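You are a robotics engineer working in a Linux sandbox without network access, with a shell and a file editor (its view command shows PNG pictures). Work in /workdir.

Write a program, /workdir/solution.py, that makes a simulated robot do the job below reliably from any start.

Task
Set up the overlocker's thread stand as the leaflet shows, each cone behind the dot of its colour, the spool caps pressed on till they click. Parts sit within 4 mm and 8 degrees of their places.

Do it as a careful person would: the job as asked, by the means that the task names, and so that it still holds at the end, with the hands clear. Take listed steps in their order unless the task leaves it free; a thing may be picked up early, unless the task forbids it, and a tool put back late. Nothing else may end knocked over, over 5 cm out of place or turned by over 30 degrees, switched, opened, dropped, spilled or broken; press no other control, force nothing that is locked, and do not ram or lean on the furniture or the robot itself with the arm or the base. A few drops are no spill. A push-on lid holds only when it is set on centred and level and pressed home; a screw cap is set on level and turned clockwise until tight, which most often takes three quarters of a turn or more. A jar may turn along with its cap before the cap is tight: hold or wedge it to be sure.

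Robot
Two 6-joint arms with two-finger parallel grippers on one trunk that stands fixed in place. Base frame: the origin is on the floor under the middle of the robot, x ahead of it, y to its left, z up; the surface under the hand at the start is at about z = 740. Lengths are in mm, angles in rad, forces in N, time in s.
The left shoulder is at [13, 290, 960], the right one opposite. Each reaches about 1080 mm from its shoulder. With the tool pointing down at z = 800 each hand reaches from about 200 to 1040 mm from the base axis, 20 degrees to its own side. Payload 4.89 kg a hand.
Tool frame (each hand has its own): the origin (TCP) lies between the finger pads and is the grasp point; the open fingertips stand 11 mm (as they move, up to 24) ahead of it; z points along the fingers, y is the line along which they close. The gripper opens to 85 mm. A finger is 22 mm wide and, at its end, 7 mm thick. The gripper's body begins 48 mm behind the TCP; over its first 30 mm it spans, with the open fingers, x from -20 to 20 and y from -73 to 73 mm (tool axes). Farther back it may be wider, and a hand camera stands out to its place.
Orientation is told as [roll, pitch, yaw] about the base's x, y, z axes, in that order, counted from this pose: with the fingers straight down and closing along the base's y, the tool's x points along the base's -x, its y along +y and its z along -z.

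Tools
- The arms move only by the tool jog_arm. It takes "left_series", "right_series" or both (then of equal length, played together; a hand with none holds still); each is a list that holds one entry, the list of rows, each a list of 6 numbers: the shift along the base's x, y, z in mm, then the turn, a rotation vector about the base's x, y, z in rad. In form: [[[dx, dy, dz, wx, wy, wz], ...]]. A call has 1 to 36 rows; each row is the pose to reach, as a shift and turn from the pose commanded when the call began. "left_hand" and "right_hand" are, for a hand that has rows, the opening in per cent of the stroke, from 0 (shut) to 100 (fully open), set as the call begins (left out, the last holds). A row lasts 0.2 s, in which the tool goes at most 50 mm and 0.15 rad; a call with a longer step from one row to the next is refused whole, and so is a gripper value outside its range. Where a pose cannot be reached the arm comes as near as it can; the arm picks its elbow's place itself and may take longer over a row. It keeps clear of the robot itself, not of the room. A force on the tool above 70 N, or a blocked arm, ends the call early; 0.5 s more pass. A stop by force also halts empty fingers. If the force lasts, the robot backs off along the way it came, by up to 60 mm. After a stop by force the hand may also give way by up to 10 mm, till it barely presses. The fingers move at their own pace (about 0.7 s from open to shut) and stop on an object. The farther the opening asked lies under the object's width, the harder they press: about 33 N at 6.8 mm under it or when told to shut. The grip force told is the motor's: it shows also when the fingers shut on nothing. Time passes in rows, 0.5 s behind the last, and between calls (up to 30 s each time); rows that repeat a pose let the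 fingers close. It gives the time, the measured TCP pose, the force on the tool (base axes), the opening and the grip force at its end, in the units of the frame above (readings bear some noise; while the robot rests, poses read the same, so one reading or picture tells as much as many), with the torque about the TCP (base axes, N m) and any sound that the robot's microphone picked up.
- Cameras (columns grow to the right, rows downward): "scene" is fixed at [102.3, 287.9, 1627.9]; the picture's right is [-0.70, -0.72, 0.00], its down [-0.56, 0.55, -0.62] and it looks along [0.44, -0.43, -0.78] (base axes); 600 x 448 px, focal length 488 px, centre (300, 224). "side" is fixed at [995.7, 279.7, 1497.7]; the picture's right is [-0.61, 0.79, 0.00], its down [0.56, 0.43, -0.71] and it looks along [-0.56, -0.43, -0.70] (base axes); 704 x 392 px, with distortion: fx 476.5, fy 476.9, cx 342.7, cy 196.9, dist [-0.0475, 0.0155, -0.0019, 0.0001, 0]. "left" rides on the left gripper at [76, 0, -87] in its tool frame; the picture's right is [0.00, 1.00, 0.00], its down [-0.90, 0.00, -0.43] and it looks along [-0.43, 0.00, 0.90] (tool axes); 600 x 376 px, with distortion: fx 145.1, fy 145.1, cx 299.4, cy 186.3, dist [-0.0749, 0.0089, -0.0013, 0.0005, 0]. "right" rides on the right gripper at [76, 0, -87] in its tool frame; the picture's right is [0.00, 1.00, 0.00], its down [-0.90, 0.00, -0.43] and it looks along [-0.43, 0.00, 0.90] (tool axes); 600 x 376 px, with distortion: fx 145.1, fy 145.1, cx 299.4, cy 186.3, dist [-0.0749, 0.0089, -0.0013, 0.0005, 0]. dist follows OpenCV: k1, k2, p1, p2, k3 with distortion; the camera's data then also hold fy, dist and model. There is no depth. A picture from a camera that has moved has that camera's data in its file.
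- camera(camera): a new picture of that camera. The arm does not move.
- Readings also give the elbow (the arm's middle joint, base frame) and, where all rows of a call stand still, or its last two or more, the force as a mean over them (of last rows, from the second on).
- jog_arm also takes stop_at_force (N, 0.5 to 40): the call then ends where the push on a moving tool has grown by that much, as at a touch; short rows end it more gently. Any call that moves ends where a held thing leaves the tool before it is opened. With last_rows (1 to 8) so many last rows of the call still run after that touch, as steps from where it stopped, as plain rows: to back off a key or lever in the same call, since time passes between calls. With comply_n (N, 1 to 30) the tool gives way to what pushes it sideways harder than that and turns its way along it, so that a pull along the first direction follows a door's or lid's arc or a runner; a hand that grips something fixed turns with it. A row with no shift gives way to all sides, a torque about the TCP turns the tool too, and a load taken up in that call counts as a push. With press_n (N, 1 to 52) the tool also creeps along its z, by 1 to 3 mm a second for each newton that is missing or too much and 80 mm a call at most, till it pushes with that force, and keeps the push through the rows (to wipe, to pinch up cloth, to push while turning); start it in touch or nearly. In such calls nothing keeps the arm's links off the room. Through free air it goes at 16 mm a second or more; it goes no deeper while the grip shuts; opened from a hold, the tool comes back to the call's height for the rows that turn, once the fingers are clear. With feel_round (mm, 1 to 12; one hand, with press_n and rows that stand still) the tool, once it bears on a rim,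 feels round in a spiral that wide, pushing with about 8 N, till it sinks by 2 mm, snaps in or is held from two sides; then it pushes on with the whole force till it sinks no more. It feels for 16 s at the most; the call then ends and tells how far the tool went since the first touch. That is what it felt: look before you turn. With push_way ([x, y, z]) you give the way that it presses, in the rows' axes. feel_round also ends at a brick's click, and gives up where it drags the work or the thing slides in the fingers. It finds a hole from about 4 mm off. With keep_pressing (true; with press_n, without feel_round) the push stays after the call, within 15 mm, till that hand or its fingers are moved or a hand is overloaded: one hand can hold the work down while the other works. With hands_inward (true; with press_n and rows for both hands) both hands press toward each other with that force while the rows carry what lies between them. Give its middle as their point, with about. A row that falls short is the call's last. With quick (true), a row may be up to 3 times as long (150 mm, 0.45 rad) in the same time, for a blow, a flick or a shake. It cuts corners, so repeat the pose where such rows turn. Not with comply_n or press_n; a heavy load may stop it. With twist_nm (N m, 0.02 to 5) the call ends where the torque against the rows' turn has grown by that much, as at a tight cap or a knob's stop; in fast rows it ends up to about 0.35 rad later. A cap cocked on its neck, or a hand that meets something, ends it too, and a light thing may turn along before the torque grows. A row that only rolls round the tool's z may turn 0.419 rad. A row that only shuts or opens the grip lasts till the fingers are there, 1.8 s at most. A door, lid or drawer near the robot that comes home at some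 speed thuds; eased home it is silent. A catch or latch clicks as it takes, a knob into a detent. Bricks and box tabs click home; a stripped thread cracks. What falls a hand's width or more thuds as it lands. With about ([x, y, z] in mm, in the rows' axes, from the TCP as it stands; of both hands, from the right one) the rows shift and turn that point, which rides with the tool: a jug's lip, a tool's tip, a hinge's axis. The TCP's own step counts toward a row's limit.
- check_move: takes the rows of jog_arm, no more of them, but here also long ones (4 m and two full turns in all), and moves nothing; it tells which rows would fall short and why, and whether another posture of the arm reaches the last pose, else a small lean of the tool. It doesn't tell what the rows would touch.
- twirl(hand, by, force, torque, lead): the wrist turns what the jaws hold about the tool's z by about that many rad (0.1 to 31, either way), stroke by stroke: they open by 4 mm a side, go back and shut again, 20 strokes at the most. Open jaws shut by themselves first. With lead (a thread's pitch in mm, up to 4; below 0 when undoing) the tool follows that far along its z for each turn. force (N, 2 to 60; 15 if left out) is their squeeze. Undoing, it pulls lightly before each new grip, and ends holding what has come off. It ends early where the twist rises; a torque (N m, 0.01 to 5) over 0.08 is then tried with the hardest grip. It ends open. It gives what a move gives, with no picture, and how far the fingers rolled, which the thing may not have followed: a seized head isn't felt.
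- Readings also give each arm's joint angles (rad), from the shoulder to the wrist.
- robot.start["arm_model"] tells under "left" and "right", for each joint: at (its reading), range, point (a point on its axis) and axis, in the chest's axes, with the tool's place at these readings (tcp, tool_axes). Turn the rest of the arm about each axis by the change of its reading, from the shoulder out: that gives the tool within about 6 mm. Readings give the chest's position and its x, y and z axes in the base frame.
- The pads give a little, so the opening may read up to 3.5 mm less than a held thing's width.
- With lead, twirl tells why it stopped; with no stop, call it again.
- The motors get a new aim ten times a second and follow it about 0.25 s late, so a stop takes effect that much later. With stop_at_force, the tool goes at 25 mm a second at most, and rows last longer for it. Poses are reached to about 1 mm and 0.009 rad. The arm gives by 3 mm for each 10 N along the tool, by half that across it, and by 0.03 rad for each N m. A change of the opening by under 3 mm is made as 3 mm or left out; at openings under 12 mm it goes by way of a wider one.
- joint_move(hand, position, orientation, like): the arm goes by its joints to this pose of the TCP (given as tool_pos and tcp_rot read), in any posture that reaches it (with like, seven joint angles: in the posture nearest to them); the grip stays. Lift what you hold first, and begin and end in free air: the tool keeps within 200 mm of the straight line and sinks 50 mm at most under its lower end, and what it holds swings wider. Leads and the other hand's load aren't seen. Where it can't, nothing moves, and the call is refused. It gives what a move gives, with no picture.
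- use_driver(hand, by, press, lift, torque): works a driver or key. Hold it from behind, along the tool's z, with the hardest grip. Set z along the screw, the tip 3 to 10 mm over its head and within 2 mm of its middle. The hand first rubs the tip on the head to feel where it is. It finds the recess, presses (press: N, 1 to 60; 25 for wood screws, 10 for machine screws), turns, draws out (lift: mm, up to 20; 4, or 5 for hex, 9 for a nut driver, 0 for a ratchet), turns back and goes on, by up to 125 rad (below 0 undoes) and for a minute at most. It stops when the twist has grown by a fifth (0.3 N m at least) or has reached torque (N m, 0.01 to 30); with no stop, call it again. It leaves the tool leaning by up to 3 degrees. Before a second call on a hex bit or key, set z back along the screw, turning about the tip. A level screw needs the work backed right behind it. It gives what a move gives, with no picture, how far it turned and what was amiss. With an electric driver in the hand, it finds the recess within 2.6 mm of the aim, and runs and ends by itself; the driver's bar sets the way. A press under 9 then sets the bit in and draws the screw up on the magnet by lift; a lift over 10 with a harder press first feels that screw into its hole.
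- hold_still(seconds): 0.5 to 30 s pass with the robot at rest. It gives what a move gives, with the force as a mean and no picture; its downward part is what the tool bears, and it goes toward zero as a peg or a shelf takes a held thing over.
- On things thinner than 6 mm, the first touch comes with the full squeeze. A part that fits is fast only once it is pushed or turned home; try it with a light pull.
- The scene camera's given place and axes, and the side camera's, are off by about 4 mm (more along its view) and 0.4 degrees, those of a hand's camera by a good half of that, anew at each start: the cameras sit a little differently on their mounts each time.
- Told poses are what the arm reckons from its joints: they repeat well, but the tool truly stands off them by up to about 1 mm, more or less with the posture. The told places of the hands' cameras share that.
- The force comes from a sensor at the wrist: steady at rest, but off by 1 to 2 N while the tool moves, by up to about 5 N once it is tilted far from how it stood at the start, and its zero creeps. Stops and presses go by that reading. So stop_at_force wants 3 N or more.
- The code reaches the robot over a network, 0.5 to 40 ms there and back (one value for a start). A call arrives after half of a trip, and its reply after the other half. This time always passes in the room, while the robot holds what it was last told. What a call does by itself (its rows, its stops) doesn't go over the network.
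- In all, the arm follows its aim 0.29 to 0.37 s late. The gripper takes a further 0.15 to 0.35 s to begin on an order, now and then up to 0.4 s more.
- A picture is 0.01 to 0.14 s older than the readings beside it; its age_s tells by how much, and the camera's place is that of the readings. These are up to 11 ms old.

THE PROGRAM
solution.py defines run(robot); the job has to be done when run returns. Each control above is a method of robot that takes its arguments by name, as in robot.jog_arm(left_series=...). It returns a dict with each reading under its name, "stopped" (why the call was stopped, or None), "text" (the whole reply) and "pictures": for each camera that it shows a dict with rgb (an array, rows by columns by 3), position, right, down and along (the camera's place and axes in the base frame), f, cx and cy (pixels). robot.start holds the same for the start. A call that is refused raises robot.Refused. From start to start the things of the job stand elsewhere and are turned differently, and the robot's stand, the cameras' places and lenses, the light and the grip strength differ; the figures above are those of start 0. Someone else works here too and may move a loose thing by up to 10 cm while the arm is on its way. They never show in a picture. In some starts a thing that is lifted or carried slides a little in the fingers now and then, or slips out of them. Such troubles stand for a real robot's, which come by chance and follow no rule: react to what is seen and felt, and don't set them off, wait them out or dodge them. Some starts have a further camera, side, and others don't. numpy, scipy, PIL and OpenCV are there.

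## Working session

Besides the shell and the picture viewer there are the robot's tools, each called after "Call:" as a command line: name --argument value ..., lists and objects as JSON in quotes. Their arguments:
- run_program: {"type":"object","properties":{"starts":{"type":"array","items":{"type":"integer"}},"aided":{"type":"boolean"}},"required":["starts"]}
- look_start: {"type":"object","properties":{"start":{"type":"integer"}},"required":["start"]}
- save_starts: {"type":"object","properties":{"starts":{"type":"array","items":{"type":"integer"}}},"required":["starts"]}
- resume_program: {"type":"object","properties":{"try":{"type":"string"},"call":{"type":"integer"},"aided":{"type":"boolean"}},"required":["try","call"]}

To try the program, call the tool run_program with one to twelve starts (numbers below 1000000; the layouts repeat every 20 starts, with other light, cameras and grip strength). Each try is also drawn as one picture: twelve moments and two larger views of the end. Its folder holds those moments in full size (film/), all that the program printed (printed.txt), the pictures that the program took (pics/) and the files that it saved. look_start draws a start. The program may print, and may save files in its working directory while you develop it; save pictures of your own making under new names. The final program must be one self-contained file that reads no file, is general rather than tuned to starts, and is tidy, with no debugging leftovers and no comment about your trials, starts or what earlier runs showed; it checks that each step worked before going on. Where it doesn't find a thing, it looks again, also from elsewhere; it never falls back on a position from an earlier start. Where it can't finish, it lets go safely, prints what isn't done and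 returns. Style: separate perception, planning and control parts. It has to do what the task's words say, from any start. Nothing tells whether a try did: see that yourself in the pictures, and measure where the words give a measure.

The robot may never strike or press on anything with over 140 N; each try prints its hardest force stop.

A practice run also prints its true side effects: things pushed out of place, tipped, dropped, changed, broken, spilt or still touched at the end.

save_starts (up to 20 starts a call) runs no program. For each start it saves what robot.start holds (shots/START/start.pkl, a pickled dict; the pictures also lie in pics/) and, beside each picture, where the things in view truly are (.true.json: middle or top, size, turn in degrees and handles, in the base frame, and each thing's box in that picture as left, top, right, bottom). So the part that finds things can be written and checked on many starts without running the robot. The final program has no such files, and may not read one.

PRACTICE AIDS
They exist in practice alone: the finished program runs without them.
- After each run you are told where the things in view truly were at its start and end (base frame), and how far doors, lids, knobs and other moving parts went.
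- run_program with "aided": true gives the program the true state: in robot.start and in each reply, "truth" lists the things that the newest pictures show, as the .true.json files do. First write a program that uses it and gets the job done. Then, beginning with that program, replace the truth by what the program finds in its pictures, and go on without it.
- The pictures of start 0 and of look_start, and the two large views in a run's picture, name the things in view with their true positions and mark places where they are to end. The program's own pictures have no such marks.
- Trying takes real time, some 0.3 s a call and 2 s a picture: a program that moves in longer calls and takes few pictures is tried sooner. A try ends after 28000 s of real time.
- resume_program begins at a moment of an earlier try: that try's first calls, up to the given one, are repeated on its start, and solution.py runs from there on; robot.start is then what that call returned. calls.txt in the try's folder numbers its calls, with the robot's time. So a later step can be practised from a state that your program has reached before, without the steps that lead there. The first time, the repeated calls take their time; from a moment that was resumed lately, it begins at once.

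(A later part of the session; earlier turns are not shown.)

View /workdir/pics/m1.png

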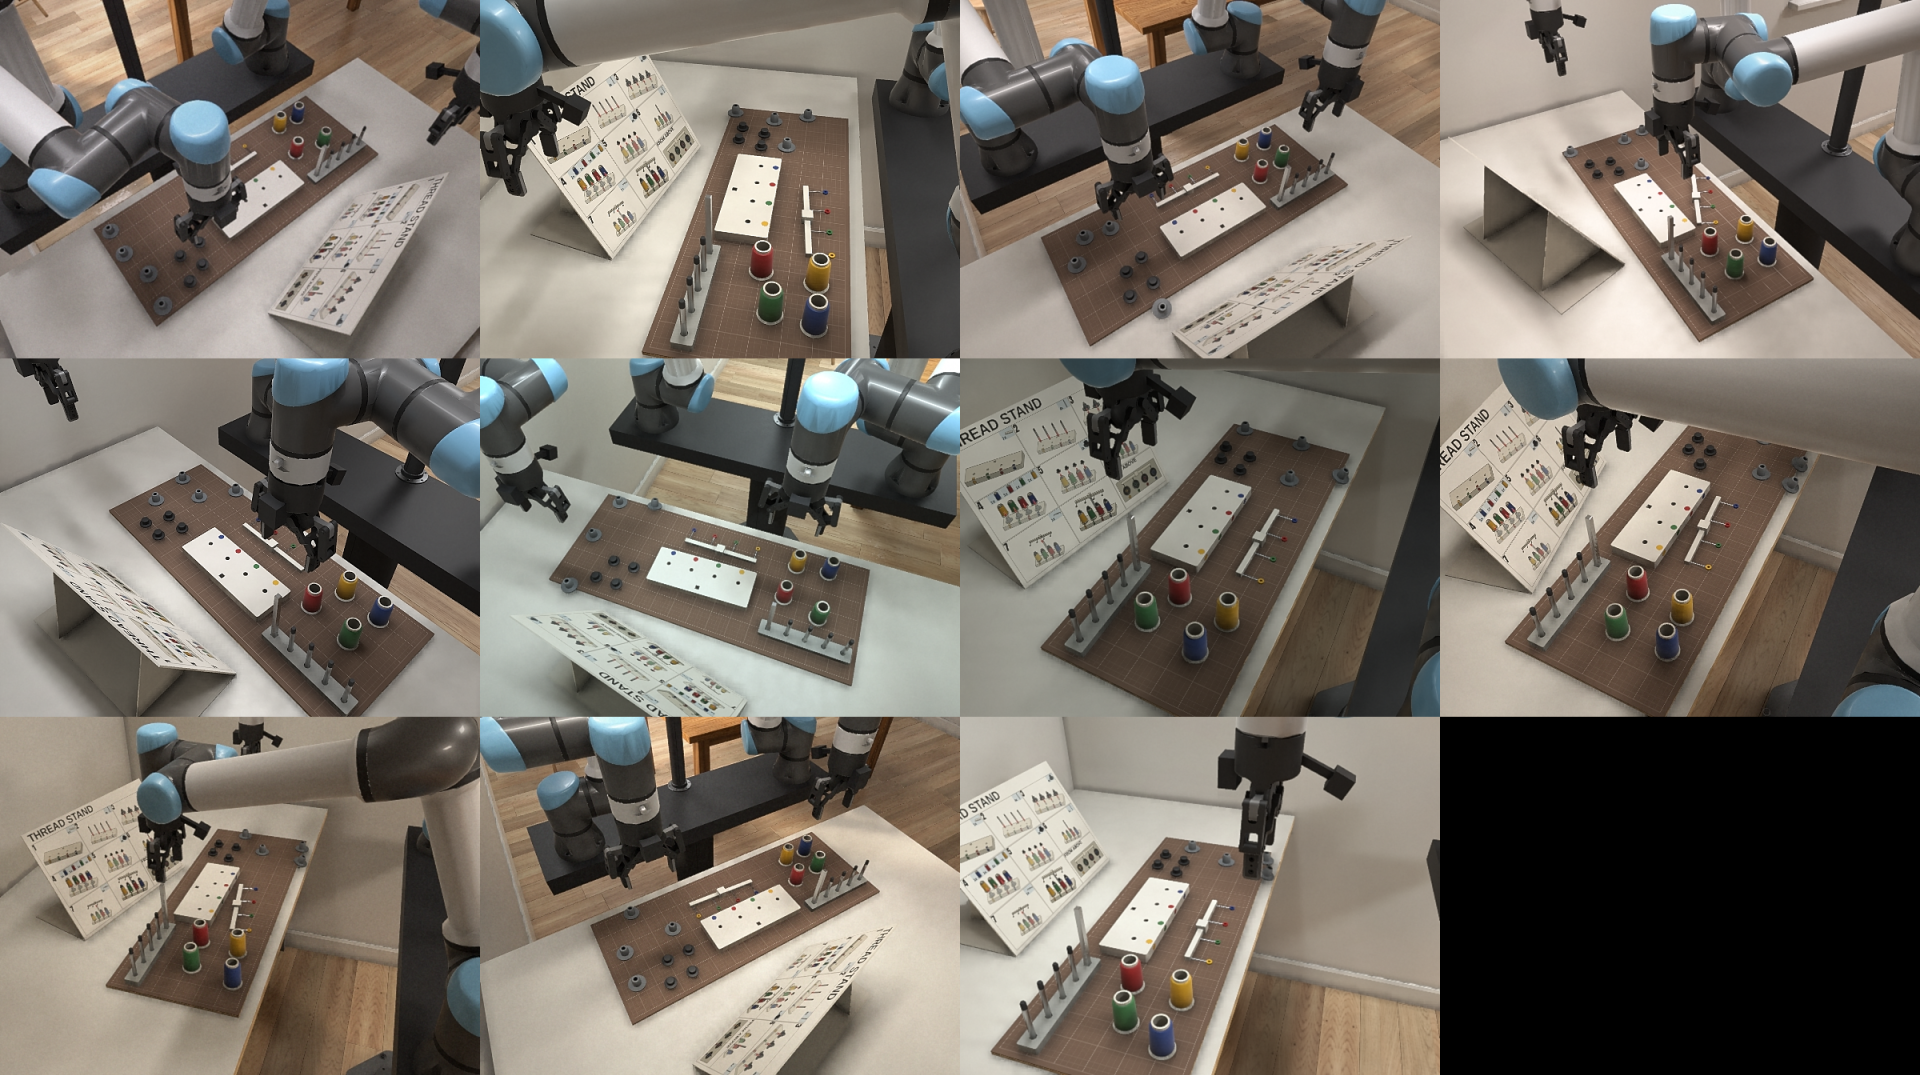

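Call:
look_start --start 2

```text
clock: 0.0
left_tool_pos: [474.0, -13.3, 1104.2]
left_tcp_rot: [0.0, 0.0, 0.0]
left_wrist_force: [0.0, 0.0, 0.0]
left_wrist_torque: [0.0, 0.0, 0.0]
left_finger_gap: 85.2
left_grasp_force: 0.0
left_joint angles: [0.583, 0.222, 0.0, 1.422, 1.644, 1.571, 0.583]
left_elbow: [133.9, 362.9, 1375.1]
right_tool_pos: [513.4, -528.5, 1022.1]
right_tcp_rot: [0.0, -0.002, 0.0]
right_wrist_force: [0.0, 0.0, 0.0]
right_wrist_torque: [0.0, 0.0, 0.0]
right_finger_gap: 85.2
right_grasp_force: 0.0
right_joint angles: [-0.527, -0.063, 0.0, 1.946, 1.883, 1.571, -0.527]
right_elbow: [41.0, -400.0, 1384.2]
chest position: [-0.0, -0.0, 960.1]
chest axes: [[1.0, 0.0004, 0.0], [-0.0004, 1.0, 0.0], [0.0, 0.0, 1.0]]
pictures: runs/002_start2/pics/000_scene.png, runs/002_start2/pics/000_right.png, runs/002_start2/pics/000_left.png, runs/002_start2/pics/000_side.png
```

View /workdir/runs/002_start2/pics/000_scene.png

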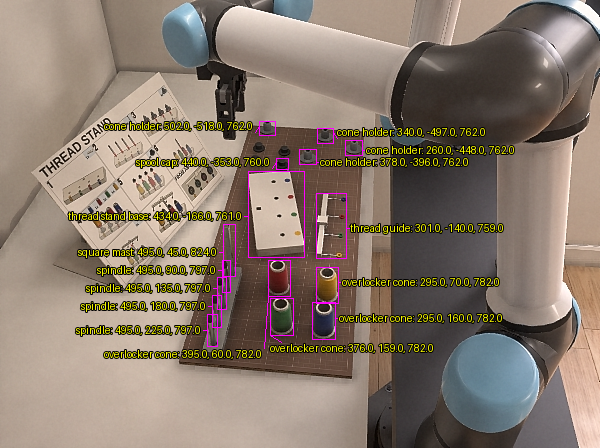

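```bash
cd /workdir && mkdir -p dev && cat > dev/cam.py <<'E'
import numpy as np, cv2, json, pickle
class Cam:
    def __init__(s,p):
        s.p=np.array(p['position'],float)
        R=np.array([p['right'],p['down'],p['along']],float)
        u,_,vt=np.linalg.svd(R); s.R=u@vt
        s.K=np.array([[p['f'],0,p['cx']],[0,p.get('fy',p['f']),p['cy']],[0,0,1.]])
        s.d=np.array(p.get('dist',[0]*5),float)
        s.rgb=p.get('rgb')
    def proj(s,X):
        X=np.asarray(X,float); c=(X-s.p)@s.R.T
        x=c[...,0]/c[...,2]; y=c[...,1]/c[...,2]
        k1,k2,p1,p2,k3=s.d; r2=x*x+y*y; g=1+r2*(k1+r2*(k2+r2*k3))
        xd=x*g+2*p1*x*y+p2*(r2+2*x*x); yd=y*g+p1*(r2+2*y*y)+2*p2*x*y
        return np.stack([xd*s.K[0,0]+s.K[0,2],yd*s.K[1,1]+s.K[1,2]],-1)
    def ray(s,uv):
        uv=np.asarray(uv,float).reshape(-1,1,2)
        n=cv2.undistortPointsIter(uv,s.K,s.d,None,None,(3,50,1e-9)).reshape(-1,2)
        d=np.c_[n,np.ones(len(n))]@s.R
        return d/np.linalg.norm(d,axis=1,keepdims=True)
    def onz(s,uv,z):
        d=s.ray(uv); return s.p+d*((z-s.p[2])/d[:,2])[:,None]
def load(path):
    p=json.load(open(path.replace('.png','.json'))); p['rgb']=cv2.imread(path)[:,:,::-1].copy(); return Cam(p)
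def tri(obs):
    A=np.zeros((3,3));b=np.zeros(3)
    for c,uv in obs:
        d=c.ray(uv)[0]; M=np.eye(3)-np.outer(d,d); A+=M; b+=M@c.p
    return np.linalg.solve(A,b)
def plane(c,o,u,v,w,h,res):
    a,b=np.meshgrid(np.arange(0,w,res),np.arange(0,h,res))
    X=np.array(o)+a[...,None]*np.array(u)+b[...,None]*np.array(v)
    m=c.proj(X).astype(np.float32)
    return cv2.remap(c.rgb,m[...,0],m[...,1],cv2.INTER_CUBIC)
E
cd dev && python3 -c "
from cam import *
C={n:load(f'../shots/0/pics/000_{n}.png') for n in ['scene','side','left','right']}
print(tri([(C['scene'],(250,42)),(C['side'],(28,225)),(C['right'],(338,296))]))
print(tri([(C['side'],(333,376)),(C['right'],(497,281))]))
print(C['scene'].onz((298,155),740), C['scene'].onz((170,255),740))
"
```

```text
[ 917.15459634 -348.44519793  997.88446219]
[ 858.32037639  109.98287238 1001.99733059]
[[ 773.61670783 -357.87249127  740.        ]] [[743.01983388  64.77704796 740.        ]]
```

```bash
cd /workdir && cat > dev/lib0.py <<'E'
import numpy as np, json, pickle
from scipy.spatial.transform import Rotation as Rot
R0=np.diag([-1.,1,-1])
def rot(rpy): return Rot.from_euler('xyz',rpy).as_matrix()@R0
class A:
    def __init__(s,robot): s.r=robot; s.last=robot.start; s.n=0
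    def pose(s,h): return np.array(s.last[h+'_tool_pos'],float), rot(s.last[h+'_tcp_rot'])
    def go(s,h,p,rpy=(0,0,0),step=40,hand=None,**kw):
        p0,Ra=s.pose(h); d=np.array(p)-p0; w=Rot.from_matrix(rot(rpy)@Ra.T).as_rotvec()
        n=int(max(1,np.ceil(np.linalg.norm(d)/step),np.ceil(np.linalg.norm(w)/0.13)))
        rows=[list(map(float,np.r_[d,w]*(i+1)/n)) for i in range(n)]
        if len(rows)<36: rows.append(rows[-1])
        a={h+'_series':[rows]}
        if hand is not None: a[h+'_hand']=hand
        s.last=s.r.jog_arm(**a,**kw)
        print(h,'go',np.round(p,1),'->',s.last[h+'_tool_pos'],s.last[h+'_tcp_rot'],s.last[h+'_wrist_force'],s.last[h+'_finger_gap'],s.last['stopped'],list(s.last.get('pictures',{})))
        return s.last
    def pic(s,c):
        r=s.r.camera(camera=c); return r
E
cat dev/lib0.py > solution.py && cat >> solution.py <<'E'
def run(robot):
    a=A(robot)
    n=np.array([-0.86,-0.11,0.5]); u=np.array([0.127,-0.992,0]); v=np.array([-0.49,-0.063,-0.87]); o=np.array([858,110,1002.])
    a.go('right',[450,-500,1100])
    print(a.last['text']); print(a.last.keys())
    a.go('left',[600,60,1100],(0,-0.7,0.127))
    for vv in (20,110):
      for uu in ((80,230,380) if vv==20 else (380,230,80)):
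        p=o+u*uu+v*vv+n*45
        a.go('left',p,(0,-0.8,0.127))
        r=a.pic('left')
    print(r['text'],r.keys())
    a.go('left',[600,60,1100],(0,-0.7,0.127))
    a.go('left',[680,-120,1000],(0,-0.3,0.127))
    for uu in (380,230):
        p=o+u*uu+v*190+n*50
        a.go('left',p,(0,-0.6,0.127))
        r=a.pic('left')
    a.go('left',[680,-120,1000],(0,-0.3,0.127))
E
```

```text
(no output)
```

Call:
run_program --starts '[0]' --aided true

```text
start 0: the program ran to its end; ended at 23 s after 21 calls; force stops 0; side effects: none; picture: runs/003_start0/film.png
truly, at the start (base frame, mm): thread stand base middle [545.0, -140.0, 761.0], turned -90.0 degrees; spindle middle [595.0, 225.0, 797.0], turned -90.0 degrees; cone holder middle [338.0, -417.0, 762.0], turned -74.0 degrees; overlocker cone middle [395.0, 70.0, 782.0], turned -90.0 degrees; spindle middle [595.0, 180.0, 797.0], turned -90.0 degrees; cone holder middle [450.0, -508.0, 762.0], turned 163.0 degrees; overlocker cone middle [485.0, 150.0, 782.0], turned -90.0 degrees; spindle middle [595.0, 135.0, 797.0], turned -90.0 degrees; cone holder middle [636.0, -490.0, 762.0], turned 180.0 degrees; overlocker cone middle [495.0, 60.0, 782.0], turned -90.0 degrees; spindle middle [595.0, 90.0, 797.0], turned -90.0 degrees; cone holder middle [442.0, -374.0, 762.0], turned -170.0 degrees; overlocker cone middle [395.0, 160.0, 782.0], turned -90.0 degrees; square mast middle [595.0, 45.0, 824.0], turned -90.0 degrees; thread guide middle [401.0, -140.0, 759.0], turned -90.0 degrees; spool cap middle [550.0, -340.0, 760.0], turned -90.0 degrees
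truly, at the end (base frame, mm): thread stand base middle [545.0, -140.0, 761.0], turned -90.0 degrees; spindle middle [595.0, 225.0, 797.0], turned -90.0 degrees; cone holder middle [338.0, -417.0, 762.0], turned -74.0 degrees; overlocker cone middle [395.0, 70.0, 782.0], turned -90.0 degrees; spindle middle [595.0, 180.0, 797.0], turned -90.0 degrees; cone holder middle [450.0, -508.0, 762.0], turned 163.0 degrees; overlocker cone middle [485.0, 150.0, 782.0], turned -90.0 degrees; spindle middle [595.0, 135.0, 797.0], turned -90.0 degrees; cone holder middle [636.0, -490.0, 762.0], turned 180.0 degrees; overlocker cone middle [495.0, 60.0, 782.0], turned -90.0 degrees; spindle middle [595.0, 90.0, 797.0], turned -90.0 degrees; cone holder middle [442.0, -374.0, 762.0], turned -170.0 degrees; overlocker cone middle [395.0, 160.0, 782.0], turned -90.0 degrees; square mast middle [595.0, 45.0, 824.0], turned -90.0 degrees; thread guide middle [401.0, -140.0, 759.0], turned -90.0 degrees; spool cap middle [550.0, -340.0, 760.0], turned -90.0 degrees
rist_force: [0.6, 0.8, 0.4]
left_wrist_torque: [-0.11, 0.08, 0.0]
left_finger_gap: 85.1
left_grasp_force: 0.1
left_joint angles: [0.351, 0.22, 0.0, 1.595, 1.817, 1.569, 0.353]
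left_elbow: [144.9, 382.2, 1375.0]
right_tool_pos: [449.7, -499.8, 1100.1]
right_tcp_rot: [0.004, 0.0, -0.002]
right_wrist_force: [0.9, 0.1, 0.3]
right_wrist_torque: [0.01, 0.15, 0.02]
right_finger_gap: 85.1
right_grasp_force: 0.1
right_joint angles: [-0.548, -0.278, 0.0, 1.916, 1.637, 1.567, -0.545]
right_elbow: [-36.1, -353.0, 1369.1]
right joints allow a turn about the tool's z of: [3.491, -2.443]
chest position: [0.1, -0.0, 959.9]
chest axes: [[1.0, -0.0001, -0.0001], [0.0001, 1.0, -0.0001], [0.0001, 0.0001, 1.0]]
dict_keys(['stopped', 'text', 'clock', 'left_tool_pos', 'left_tcp_rot', 'left_wrist_force', 'left_wrist_torque', 'left_finger_gap', 'left_grasp_force', 'left_joint angles', 'left_elbow', 'right_tool_pos', 'right_tcp_rot', 'right_wrist_force', 'right_wrist_torque', 'right_finger_gap', 'right_grasp_force', 'right_joint angles', 'right_elbow', "right joints allow a turn about the tool's z of", 'chest position', 'chest axes', 'truth', 'pictures'])
left go [ 600   60 1100] -> [600.3, 60.6, 1100.1] [0.0, -0.7, 0.126] [-2.0, 3.4, 1.9] 85.1 None []
left go [ 819.7   24.4 1007.1] -> [819.7, 24.4, 1006.0] [0.002, -0.798, 0.128] [-3.1, 4.0, 2.4] 85.1 None []
left go [ 838.7 -124.4 1007.1] -> [838.0, -124.5, 1008.4] [-0.006, -0.801, 0.129] [-2.4, 4.2, 2.2] 85.1 None []
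left go [ 857.8 -273.2 1007.1] -> [848.4, -204.4, 1007.3] [-0.005, -0.801, 0.127] [-2.3, 4.5, 2.2] 85.1 None []
left go [ 813.7 -278.8  928.8] -> [841.1, -216.0, 993.3] [-0.005, -0.801, 0.127] [-2.9, 3.0, 2.5] 85.1 None []
left go [ 794.6 -130.   928.8] -> [795.3, -129.3, 929.4] [-0.004, -0.804, 0.131] [-2.0, 3.5, 2.2] 85.1 None []
left go [775.6  18.8 928.8] -> [774.7, 18.6, 928.5] [0.007, -0.801, 0.124] [-2.9, 4.1, 2.0] 85.1 None []
taken dict_keys(['stopped', 'text', 'taken', 'truth', 'pictures'])
left go [ 600   60 1100] -> [600.3, 60.2, 1100.1] [-0.005, -0.7, 0.128] [-2.3, 3.3, 1.9] 85.1 None []
left go [ 680 -120 1000] -> [680.0, -120.1, 999.7] [0.002, -0.298, 0.126] [-1.3, 2.3, 0.1] 85.1 None []
left go [ 770.2 -284.4  861.7] -> [766.2, -277.3, 866.8] [0.0, -0.59, 0.126] [-1.8, 3.2, 2.4] 85.1 None []
left go [ 751.1 -135.6  861.7] -> [751.5, -135.3, 862.0] [-0.002, -0.595, 0.127] [-2.0, 3.1, 1.7] 85.1 None []
left go [ 680 -120 1000] -> [680.3, -120.4, 999.9] [0.0, -0.302, 0.131] [-1.4, 2.2, 1.0] 85.1 None []
```

```bash
cd /workdir && ls runs/003_start0 runs/003_start0/pics; cat runs/003_start0/calls.txt | head -30; cd dev && python3 -c "
from cam import *
import glob
fs=sorted(f for f in glob.glob('../runs/003_start0/pics/*left.png'))
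print(fs)
ims=[cv2.imread(f) for f in fs][-8:]
cv2.imwrite('../pics/l.png',np.vstack([np.hstack([i[::-1,::-1] for i in ims[k:k+2]]) for k in range(0,8,2)]))
"
```

```text
runs/003_start0:
calls.txt
film
film.png
pics
printed.txt
solution.py

runs/003_start0/pics:
000_left.json
000_left.png
000_right.json
000_right.png
000_scene.json
000_scene.png
000_side.json
000_side.png
005_left.json
005_left.png
007_left.json
007_left.png
009_left.json
009_left.png
011_left.json
011_left.png
014_left.json
014_left.png
016_left.json
016_left.png
021_left.json
021_left.png
023_left.json
023_left.png
1 1.7 s jog_arm
2 3.7 s jog_arm
3 6.0 s jog_arm
4 6.0 s camera
5 7.8 s jog_arm
6 7.8 s camera
7 9.2 s jog_arm
8 9.2 s camera
9 10.1 s jog_arm
10 10.1 s camera
11 11.8 s jog_arm
12 11.8 s camera
13 13.4 s jog_arm
14 13.5 s camera
15 15.7 s jog_arm
16 17.8 s jog_arm
17 19.7 s jog_arm
18 19.7 s camera
19 21.6 s jog_arm
20 21.7 s camera
21 23.3 s jog_arm
['../runs/003_start0/pics/000_left.png', '../runs/003_start0/pics/005_left.png', '../runs/003_start0/pics/007_left.png', '../runs/003_start0/pics/009_left.png', '../runs/003_start0/pics/011_left.png', '../runs/003_start0/pics/014_left.png', '../runs/003_start0/pics/016_left.png', '../runs/003_start0/pics/021_left.png', '../runs/003_start0/pics/023_left.png']
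```

View /workdir/pics/l.png

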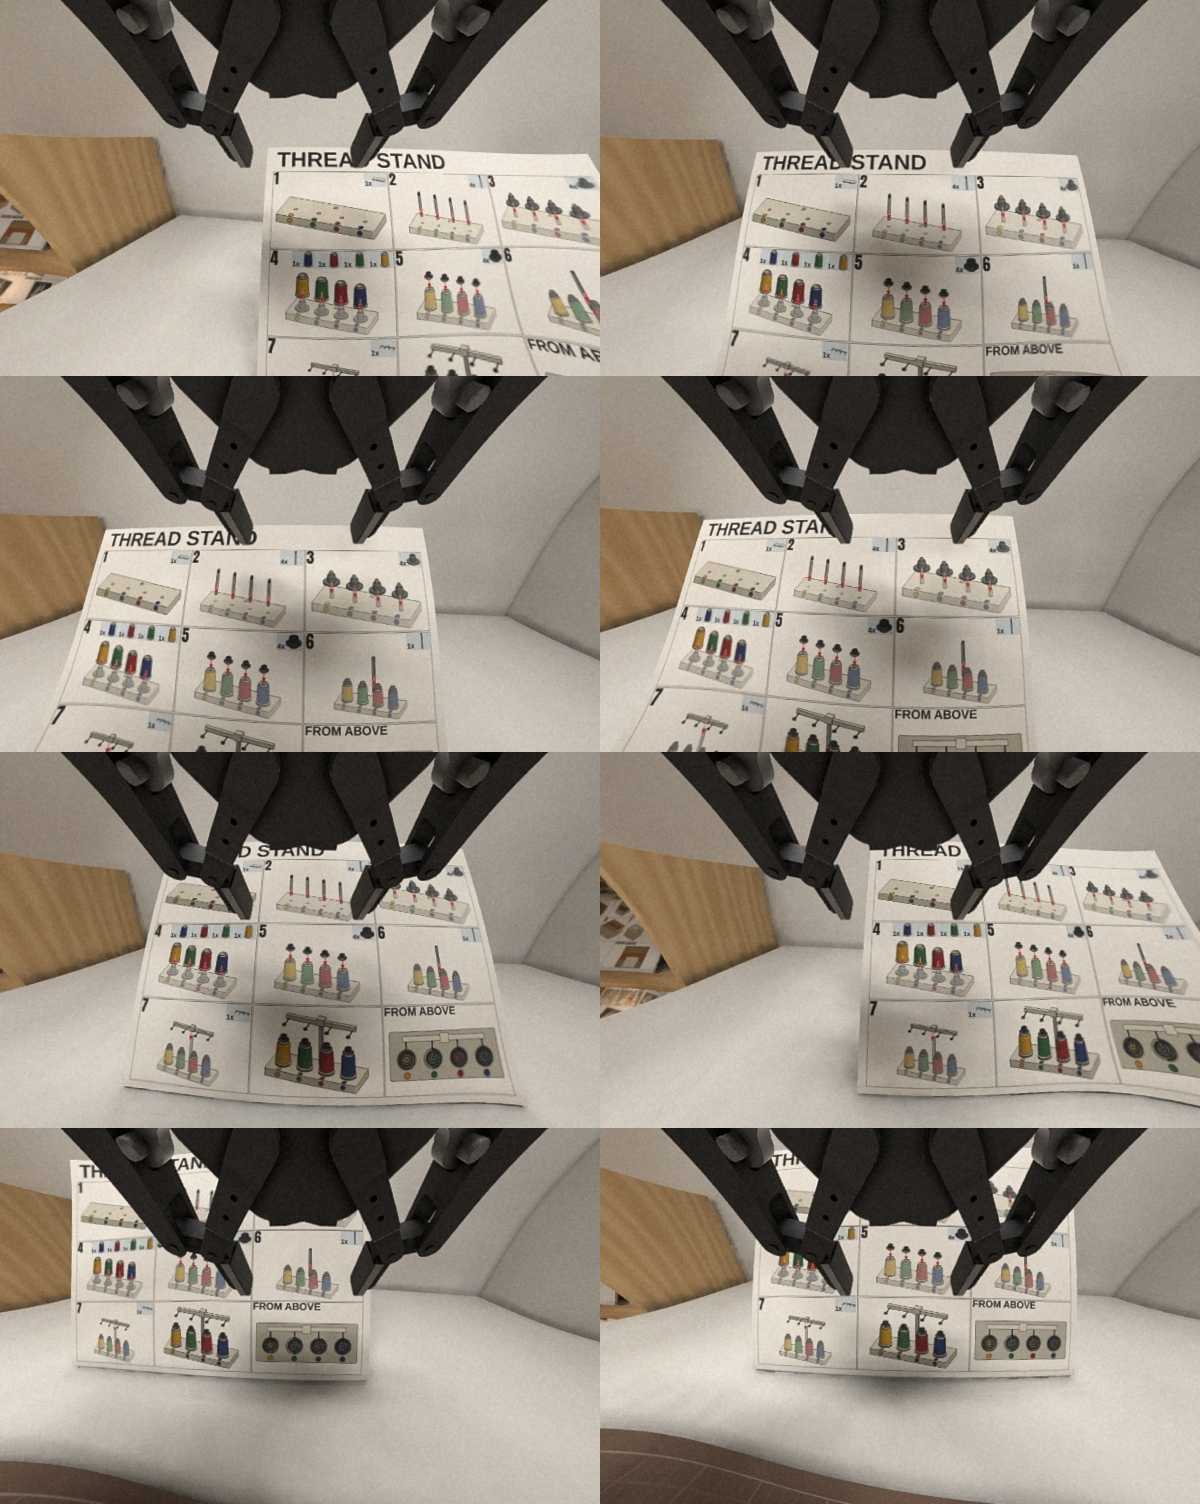

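```bash
cd /workdir/dev && python3 -c "
from cam import *
n=np.array([-0.86,-0.11,0.5]); u=np.array([0.127,-0.992,0]); v=np.array([-0.49,-0.063,-0.87]); o=np.array([858,110,1002.])
a=plane(load('../runs/003_start0/pics/007_left.png'),o,u,v,470,205,0.3)
b=plane(load('../runs/003_start0/pics/014_left.png'),o+v*190,u,v,470,125,0.3)
cv2.imwrite('../pics/l.png',np.vstack([a,b])[:,:,::-1])
"
```

```text
(no output)
```

View /workdir/pics/l.png

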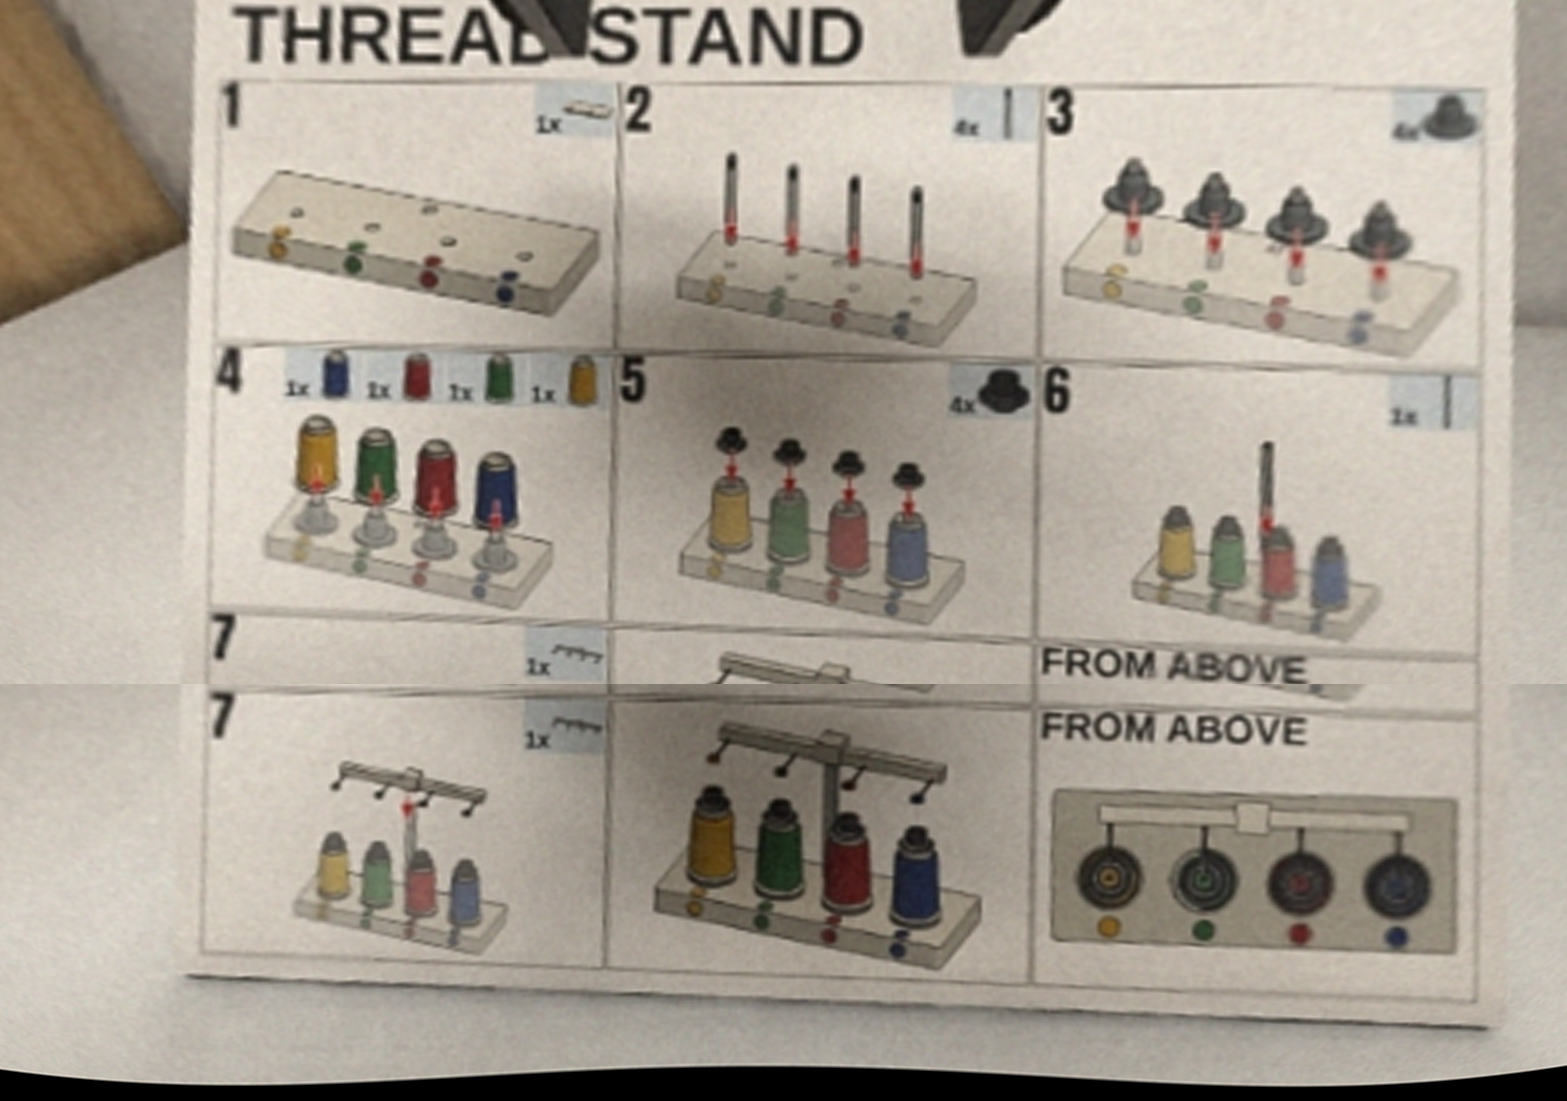

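```bash
cd /workdir && cat dev/lib0.py > solution.py && cat >> solution.py <<'E'
def run(robot):
    a=A(robot)
    a.go('left',[500,250,1100])
    # right: caps, holders
    a.go('right',[600,-370,900]); a.pic('right')
    a.go('right',[600,-370,800]); a.pic('right')
    a.go('right',[480,-374,800]); a.pic('right')
    a.go('right',[470,-374,800],(0,-0.5,0)); a.pic('right')
    a.go('right',[570,-340,800],(0,-0.5,0)); a.pic('right')
    a.go('right',[580,-140,900]); a.pic('right')
    a.go('right',[600,-140,800]); a.pic('right')
    a.go('right',[450,-140,795]); a.pic('right')
    a.go('right',[440,-140,795],(0,-0.5,0)); a.pic('right')
    a.go('right',[450,-140,900]); a.pic('right')
    a.go('right',[500,-400,1050])
    a.go('left',[480,110,930]); a.pic('left')
    a.go('left',[450,70,840]); a.pic('left')
    a.go('left',[520,110,900],(0,-0.5,0)); a.pic('left')
    a.go('left',[570,157,870],(0,-0.5,0)); a.pic('left')
    a.go('left',[570,157,930],(0,0,0)); a.pic('left')
    a.go('left',[640,140,930],(0,0,0)); a.pic('left')
    a.go('left',[500,140,1030],(0,0,0)); a.pic('left')
E
```

```text
(no output)
```

Call:
run_program --starts '[0]' --aided true

```text
start 0: the program ran to its end; ended at 32 s after 36 calls; force stops 0; side effects: none; picture: runs/004_start0/film.png
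truly, at the start (base frame, mm): thread stand base middle [545.0, -140.0, 761.0], turned -90.0 degrees; spindle middle [595.0, 225.0, 797.0], turned -90.0 degrees; cone holder middle [338.0, -417.0, 762.0], turned -74.0 degrees; overlocker cone middle [395.0, 70.0, 782.0], turned -90.0 degrees; spindle middle [595.0, 180.0, 797.0], turned -90.0 degrees; cone holder middle [450.0, -508.0, 762.0], turned 163.0 degrees; overlocker cone middle [485.0, 150.0, 782.0], turned -90.0 degrees; spindle middle [595.0, 135.0, 797.0], turned -90.0 degrees; cone holder middle [636.0, -490.0, 762.0], turned 180.0 degrees; overlocker cone middle [495.0, 60.0, 782.0], turned -90.0 degrees; spindle middle [595.0, 90.0, 797.0], turned -90.0 degrees; cone holder middle [442.0, -374.0, 762.0], turned -170.0 degrees; overlocker cone middle [395.0, 160.0, 782.0], turned -90.0 degrees; square mast middle [595.0, 45.0, 824.0], turned -90.0 degrees; thread guide middle [401.0, -140.0, 759.0], turned -90.0 degrees; spool cap middle [550.0, -340.0, 760.0], turned -90.0 degrees
truly, at the end (base frame, mm): thread stand base middle [545.0, -140.0, 761.0], turned -90.0 degrees; spindle middle [595.0, 225.0, 797.0], turned -90.0 degrees; cone holder middle [338.0, -417.0, 762.0], turned -74.0 degrees; overlocker cone middle [395.0, 70.0, 782.0], turned -90.0 degrees; spindle middle [595.0, 180.0, 797.0], turned -90.0 degrees; cone holder middle [450.0, -508.0, 762.0], turned 163.0 degrees; overlocker cone middle [485.0, 150.0, 782.0], turned -90.0 degrees; spindle middle [595.0, 135.0, 797.0], turned -90.0 degrees; cone holder middle [636.0, -490.0, 762.0], turned 180.0 degrees; overlocker cone middle [495.0, 60.0, 782.0], turned -90.0 degrees; spindle middle [595.0, 90.0, 797.0], turned -90.0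 degrees; cone holder middle [442.0, -374.0, 762.0], turned -170.0 degrees; overlocker cone middle [395.0, 160.0, 782.0], turned -90.0 degrees; square mast middle [595.0, 45.0, 824.0], turned -90.0 degrees; thread guide middle [401.0, -140.0, 759.0], turned -90.0 degrees; spool cap middle [550.0, -340.0, 760.0], turned -90.0 degrees
left go [ 500  250 1100] -> [499.6, 249.7, 1099.8] [-0.001, 0.0, 0.002] [-0.2, 0.6, 0.4] 85.1 None []
right go [ 600 -370  900] -> [599.6, -370.4, 900.0] [0.002, 0.002, -0.002] [0.4, -0.4, -0.1] 85.1 None []
right go [ 600 -370  800] -> [600.3, -369.9, 800.0] [-0.002, -0.002, -0.002] [0.3, -0.7, 0.2] 85.1 None []
right go [ 480 -374  800] -> [480.6, -373.9, 800.0] [0.004, -0.003, 0.007] [0.9, 0.0, -0.2] 85.1 None []
right go [ 470 -374  800] -> [469.4, -374.0, 800.3] [0.002, -0.496, -0.005] [0.1, -1.6, -0.4] 85.1 None []
right go [ 570 -340  800] -> [570.3, -340.0, 799.9] [-0.004, -0.501, -0.002] [-0.3, -2.3, -0.6] 85.1 None []
right go [ 580 -140  900] -> [579.3, -140.0, 900.1] [0.002, 0.0, 0.005] [0.0, -0.9, 0.0] 85.1 None []
right go [ 600 -140  800] -> [600.4, -140.0, 800.0] [0.005, -0.002, -0.004] [-0.4, -0.5, 0.2] 85.1 None []
right go [ 450 -140  795] -> [449.9, -140.6, 794.8] [-0.005, 0.002, 0.005] [0.2, -0.4, 0.6] 85.1 None []
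right go [ 440 -140  795] -> [440.3, -139.1, 794.7] [0.002, -0.501, -0.002] [0.2, -1.5, -0.4] 85.1 None []
right go [ 450 -140  900] -> [449.8, -141.2, 900.5] [-0.002, 0.0, 0.0] [0.2, -0.4, -0.1] 85.1 None []
right go [ 500 -400 1050] -> [499.7, -399.0, 1049.6] [0.0, 0.0, 0.0] [-0.2, 0.1, -0.2] 85.1 None []
left go [480 110 930] -> [480.4, 110.2, 930.1] [0.0, 0.0, 0.002] [0.0, 0.8, 0.4] 85.1 None []
left go [450  70 840] -> [450.0, 70.3, 839.7] [0.002, 0.0, -0.005] [0.4, 1.0, -0.1] 85.1 None []
left go [520 110 900] -> [519.9, 110.1, 900.2] [-0.002, -0.499, -0.002] [-1.7, 2.8, 1.0] 85.1 None []
left go [570 157 870] -> [569.7, 156.7, 870.1] [-0.002, -0.497, -0.002] [-1.6, 2.5, 1.5] 85.1 None []
left go [570 157 930] -> [570.3, 157.1, 930.3] [0.005, -0.002, 0.002] [0.3, 0.5, -0.6] 85.1 None []
left go [640 140 930] -> [640.3, 139.8, 930.1] [0.002, -0.003, 0.002] [-0.1, 1.2, -0.1] 85.1 None []
left go [ 500  140 1030] -> [499.4, 140.5, 1029.5] [-0.002, 0.002, 0.004] [-0.3, 0.7, -0.3] 85.1 None []
```

```bash
cd /workdir/dev && cat > sheet.py <<'E'
import sys,cv2,numpy as np,os
def sheet(fs,out,crop=None,z=1,cols=2):
    ims=[]
    for f in fs:
        i=cv2.imread(f)
        if crop: i=i[crop[1]:crop[3],crop[0]:crop[2]]
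        i=cv2.resize(i,None,fx=z,fy=z,interpolation=cv2.INTER_CUBIC)
        cv2.putText(i,os.path.basename(f),(3,14),0,0.5,(255,0,255),1); ims.append(i)
    while len(ims)%cols: ims.append(ims[0]*0)
    cv2.imwrite(out,np.vstack([np.hstack(ims[k:k+cols]) for k in range(0,len(ims),cols)]))
E
python3 -c "
from sheet import *
import glob
fs=sorted(glob.glob('../runs/004_start0/pics/*right.png'))[1:]
sheet(fs,'../pics/a.png',(130,0,470,240),1.9,3)
fs=sorted(glob.glob('../runs/004_start0/pics/*left.png'))[1:7]
sheet(fs,'../pics/b.png',(130,0,470,240),1.9,3)
"
```

```text
(no output)
```

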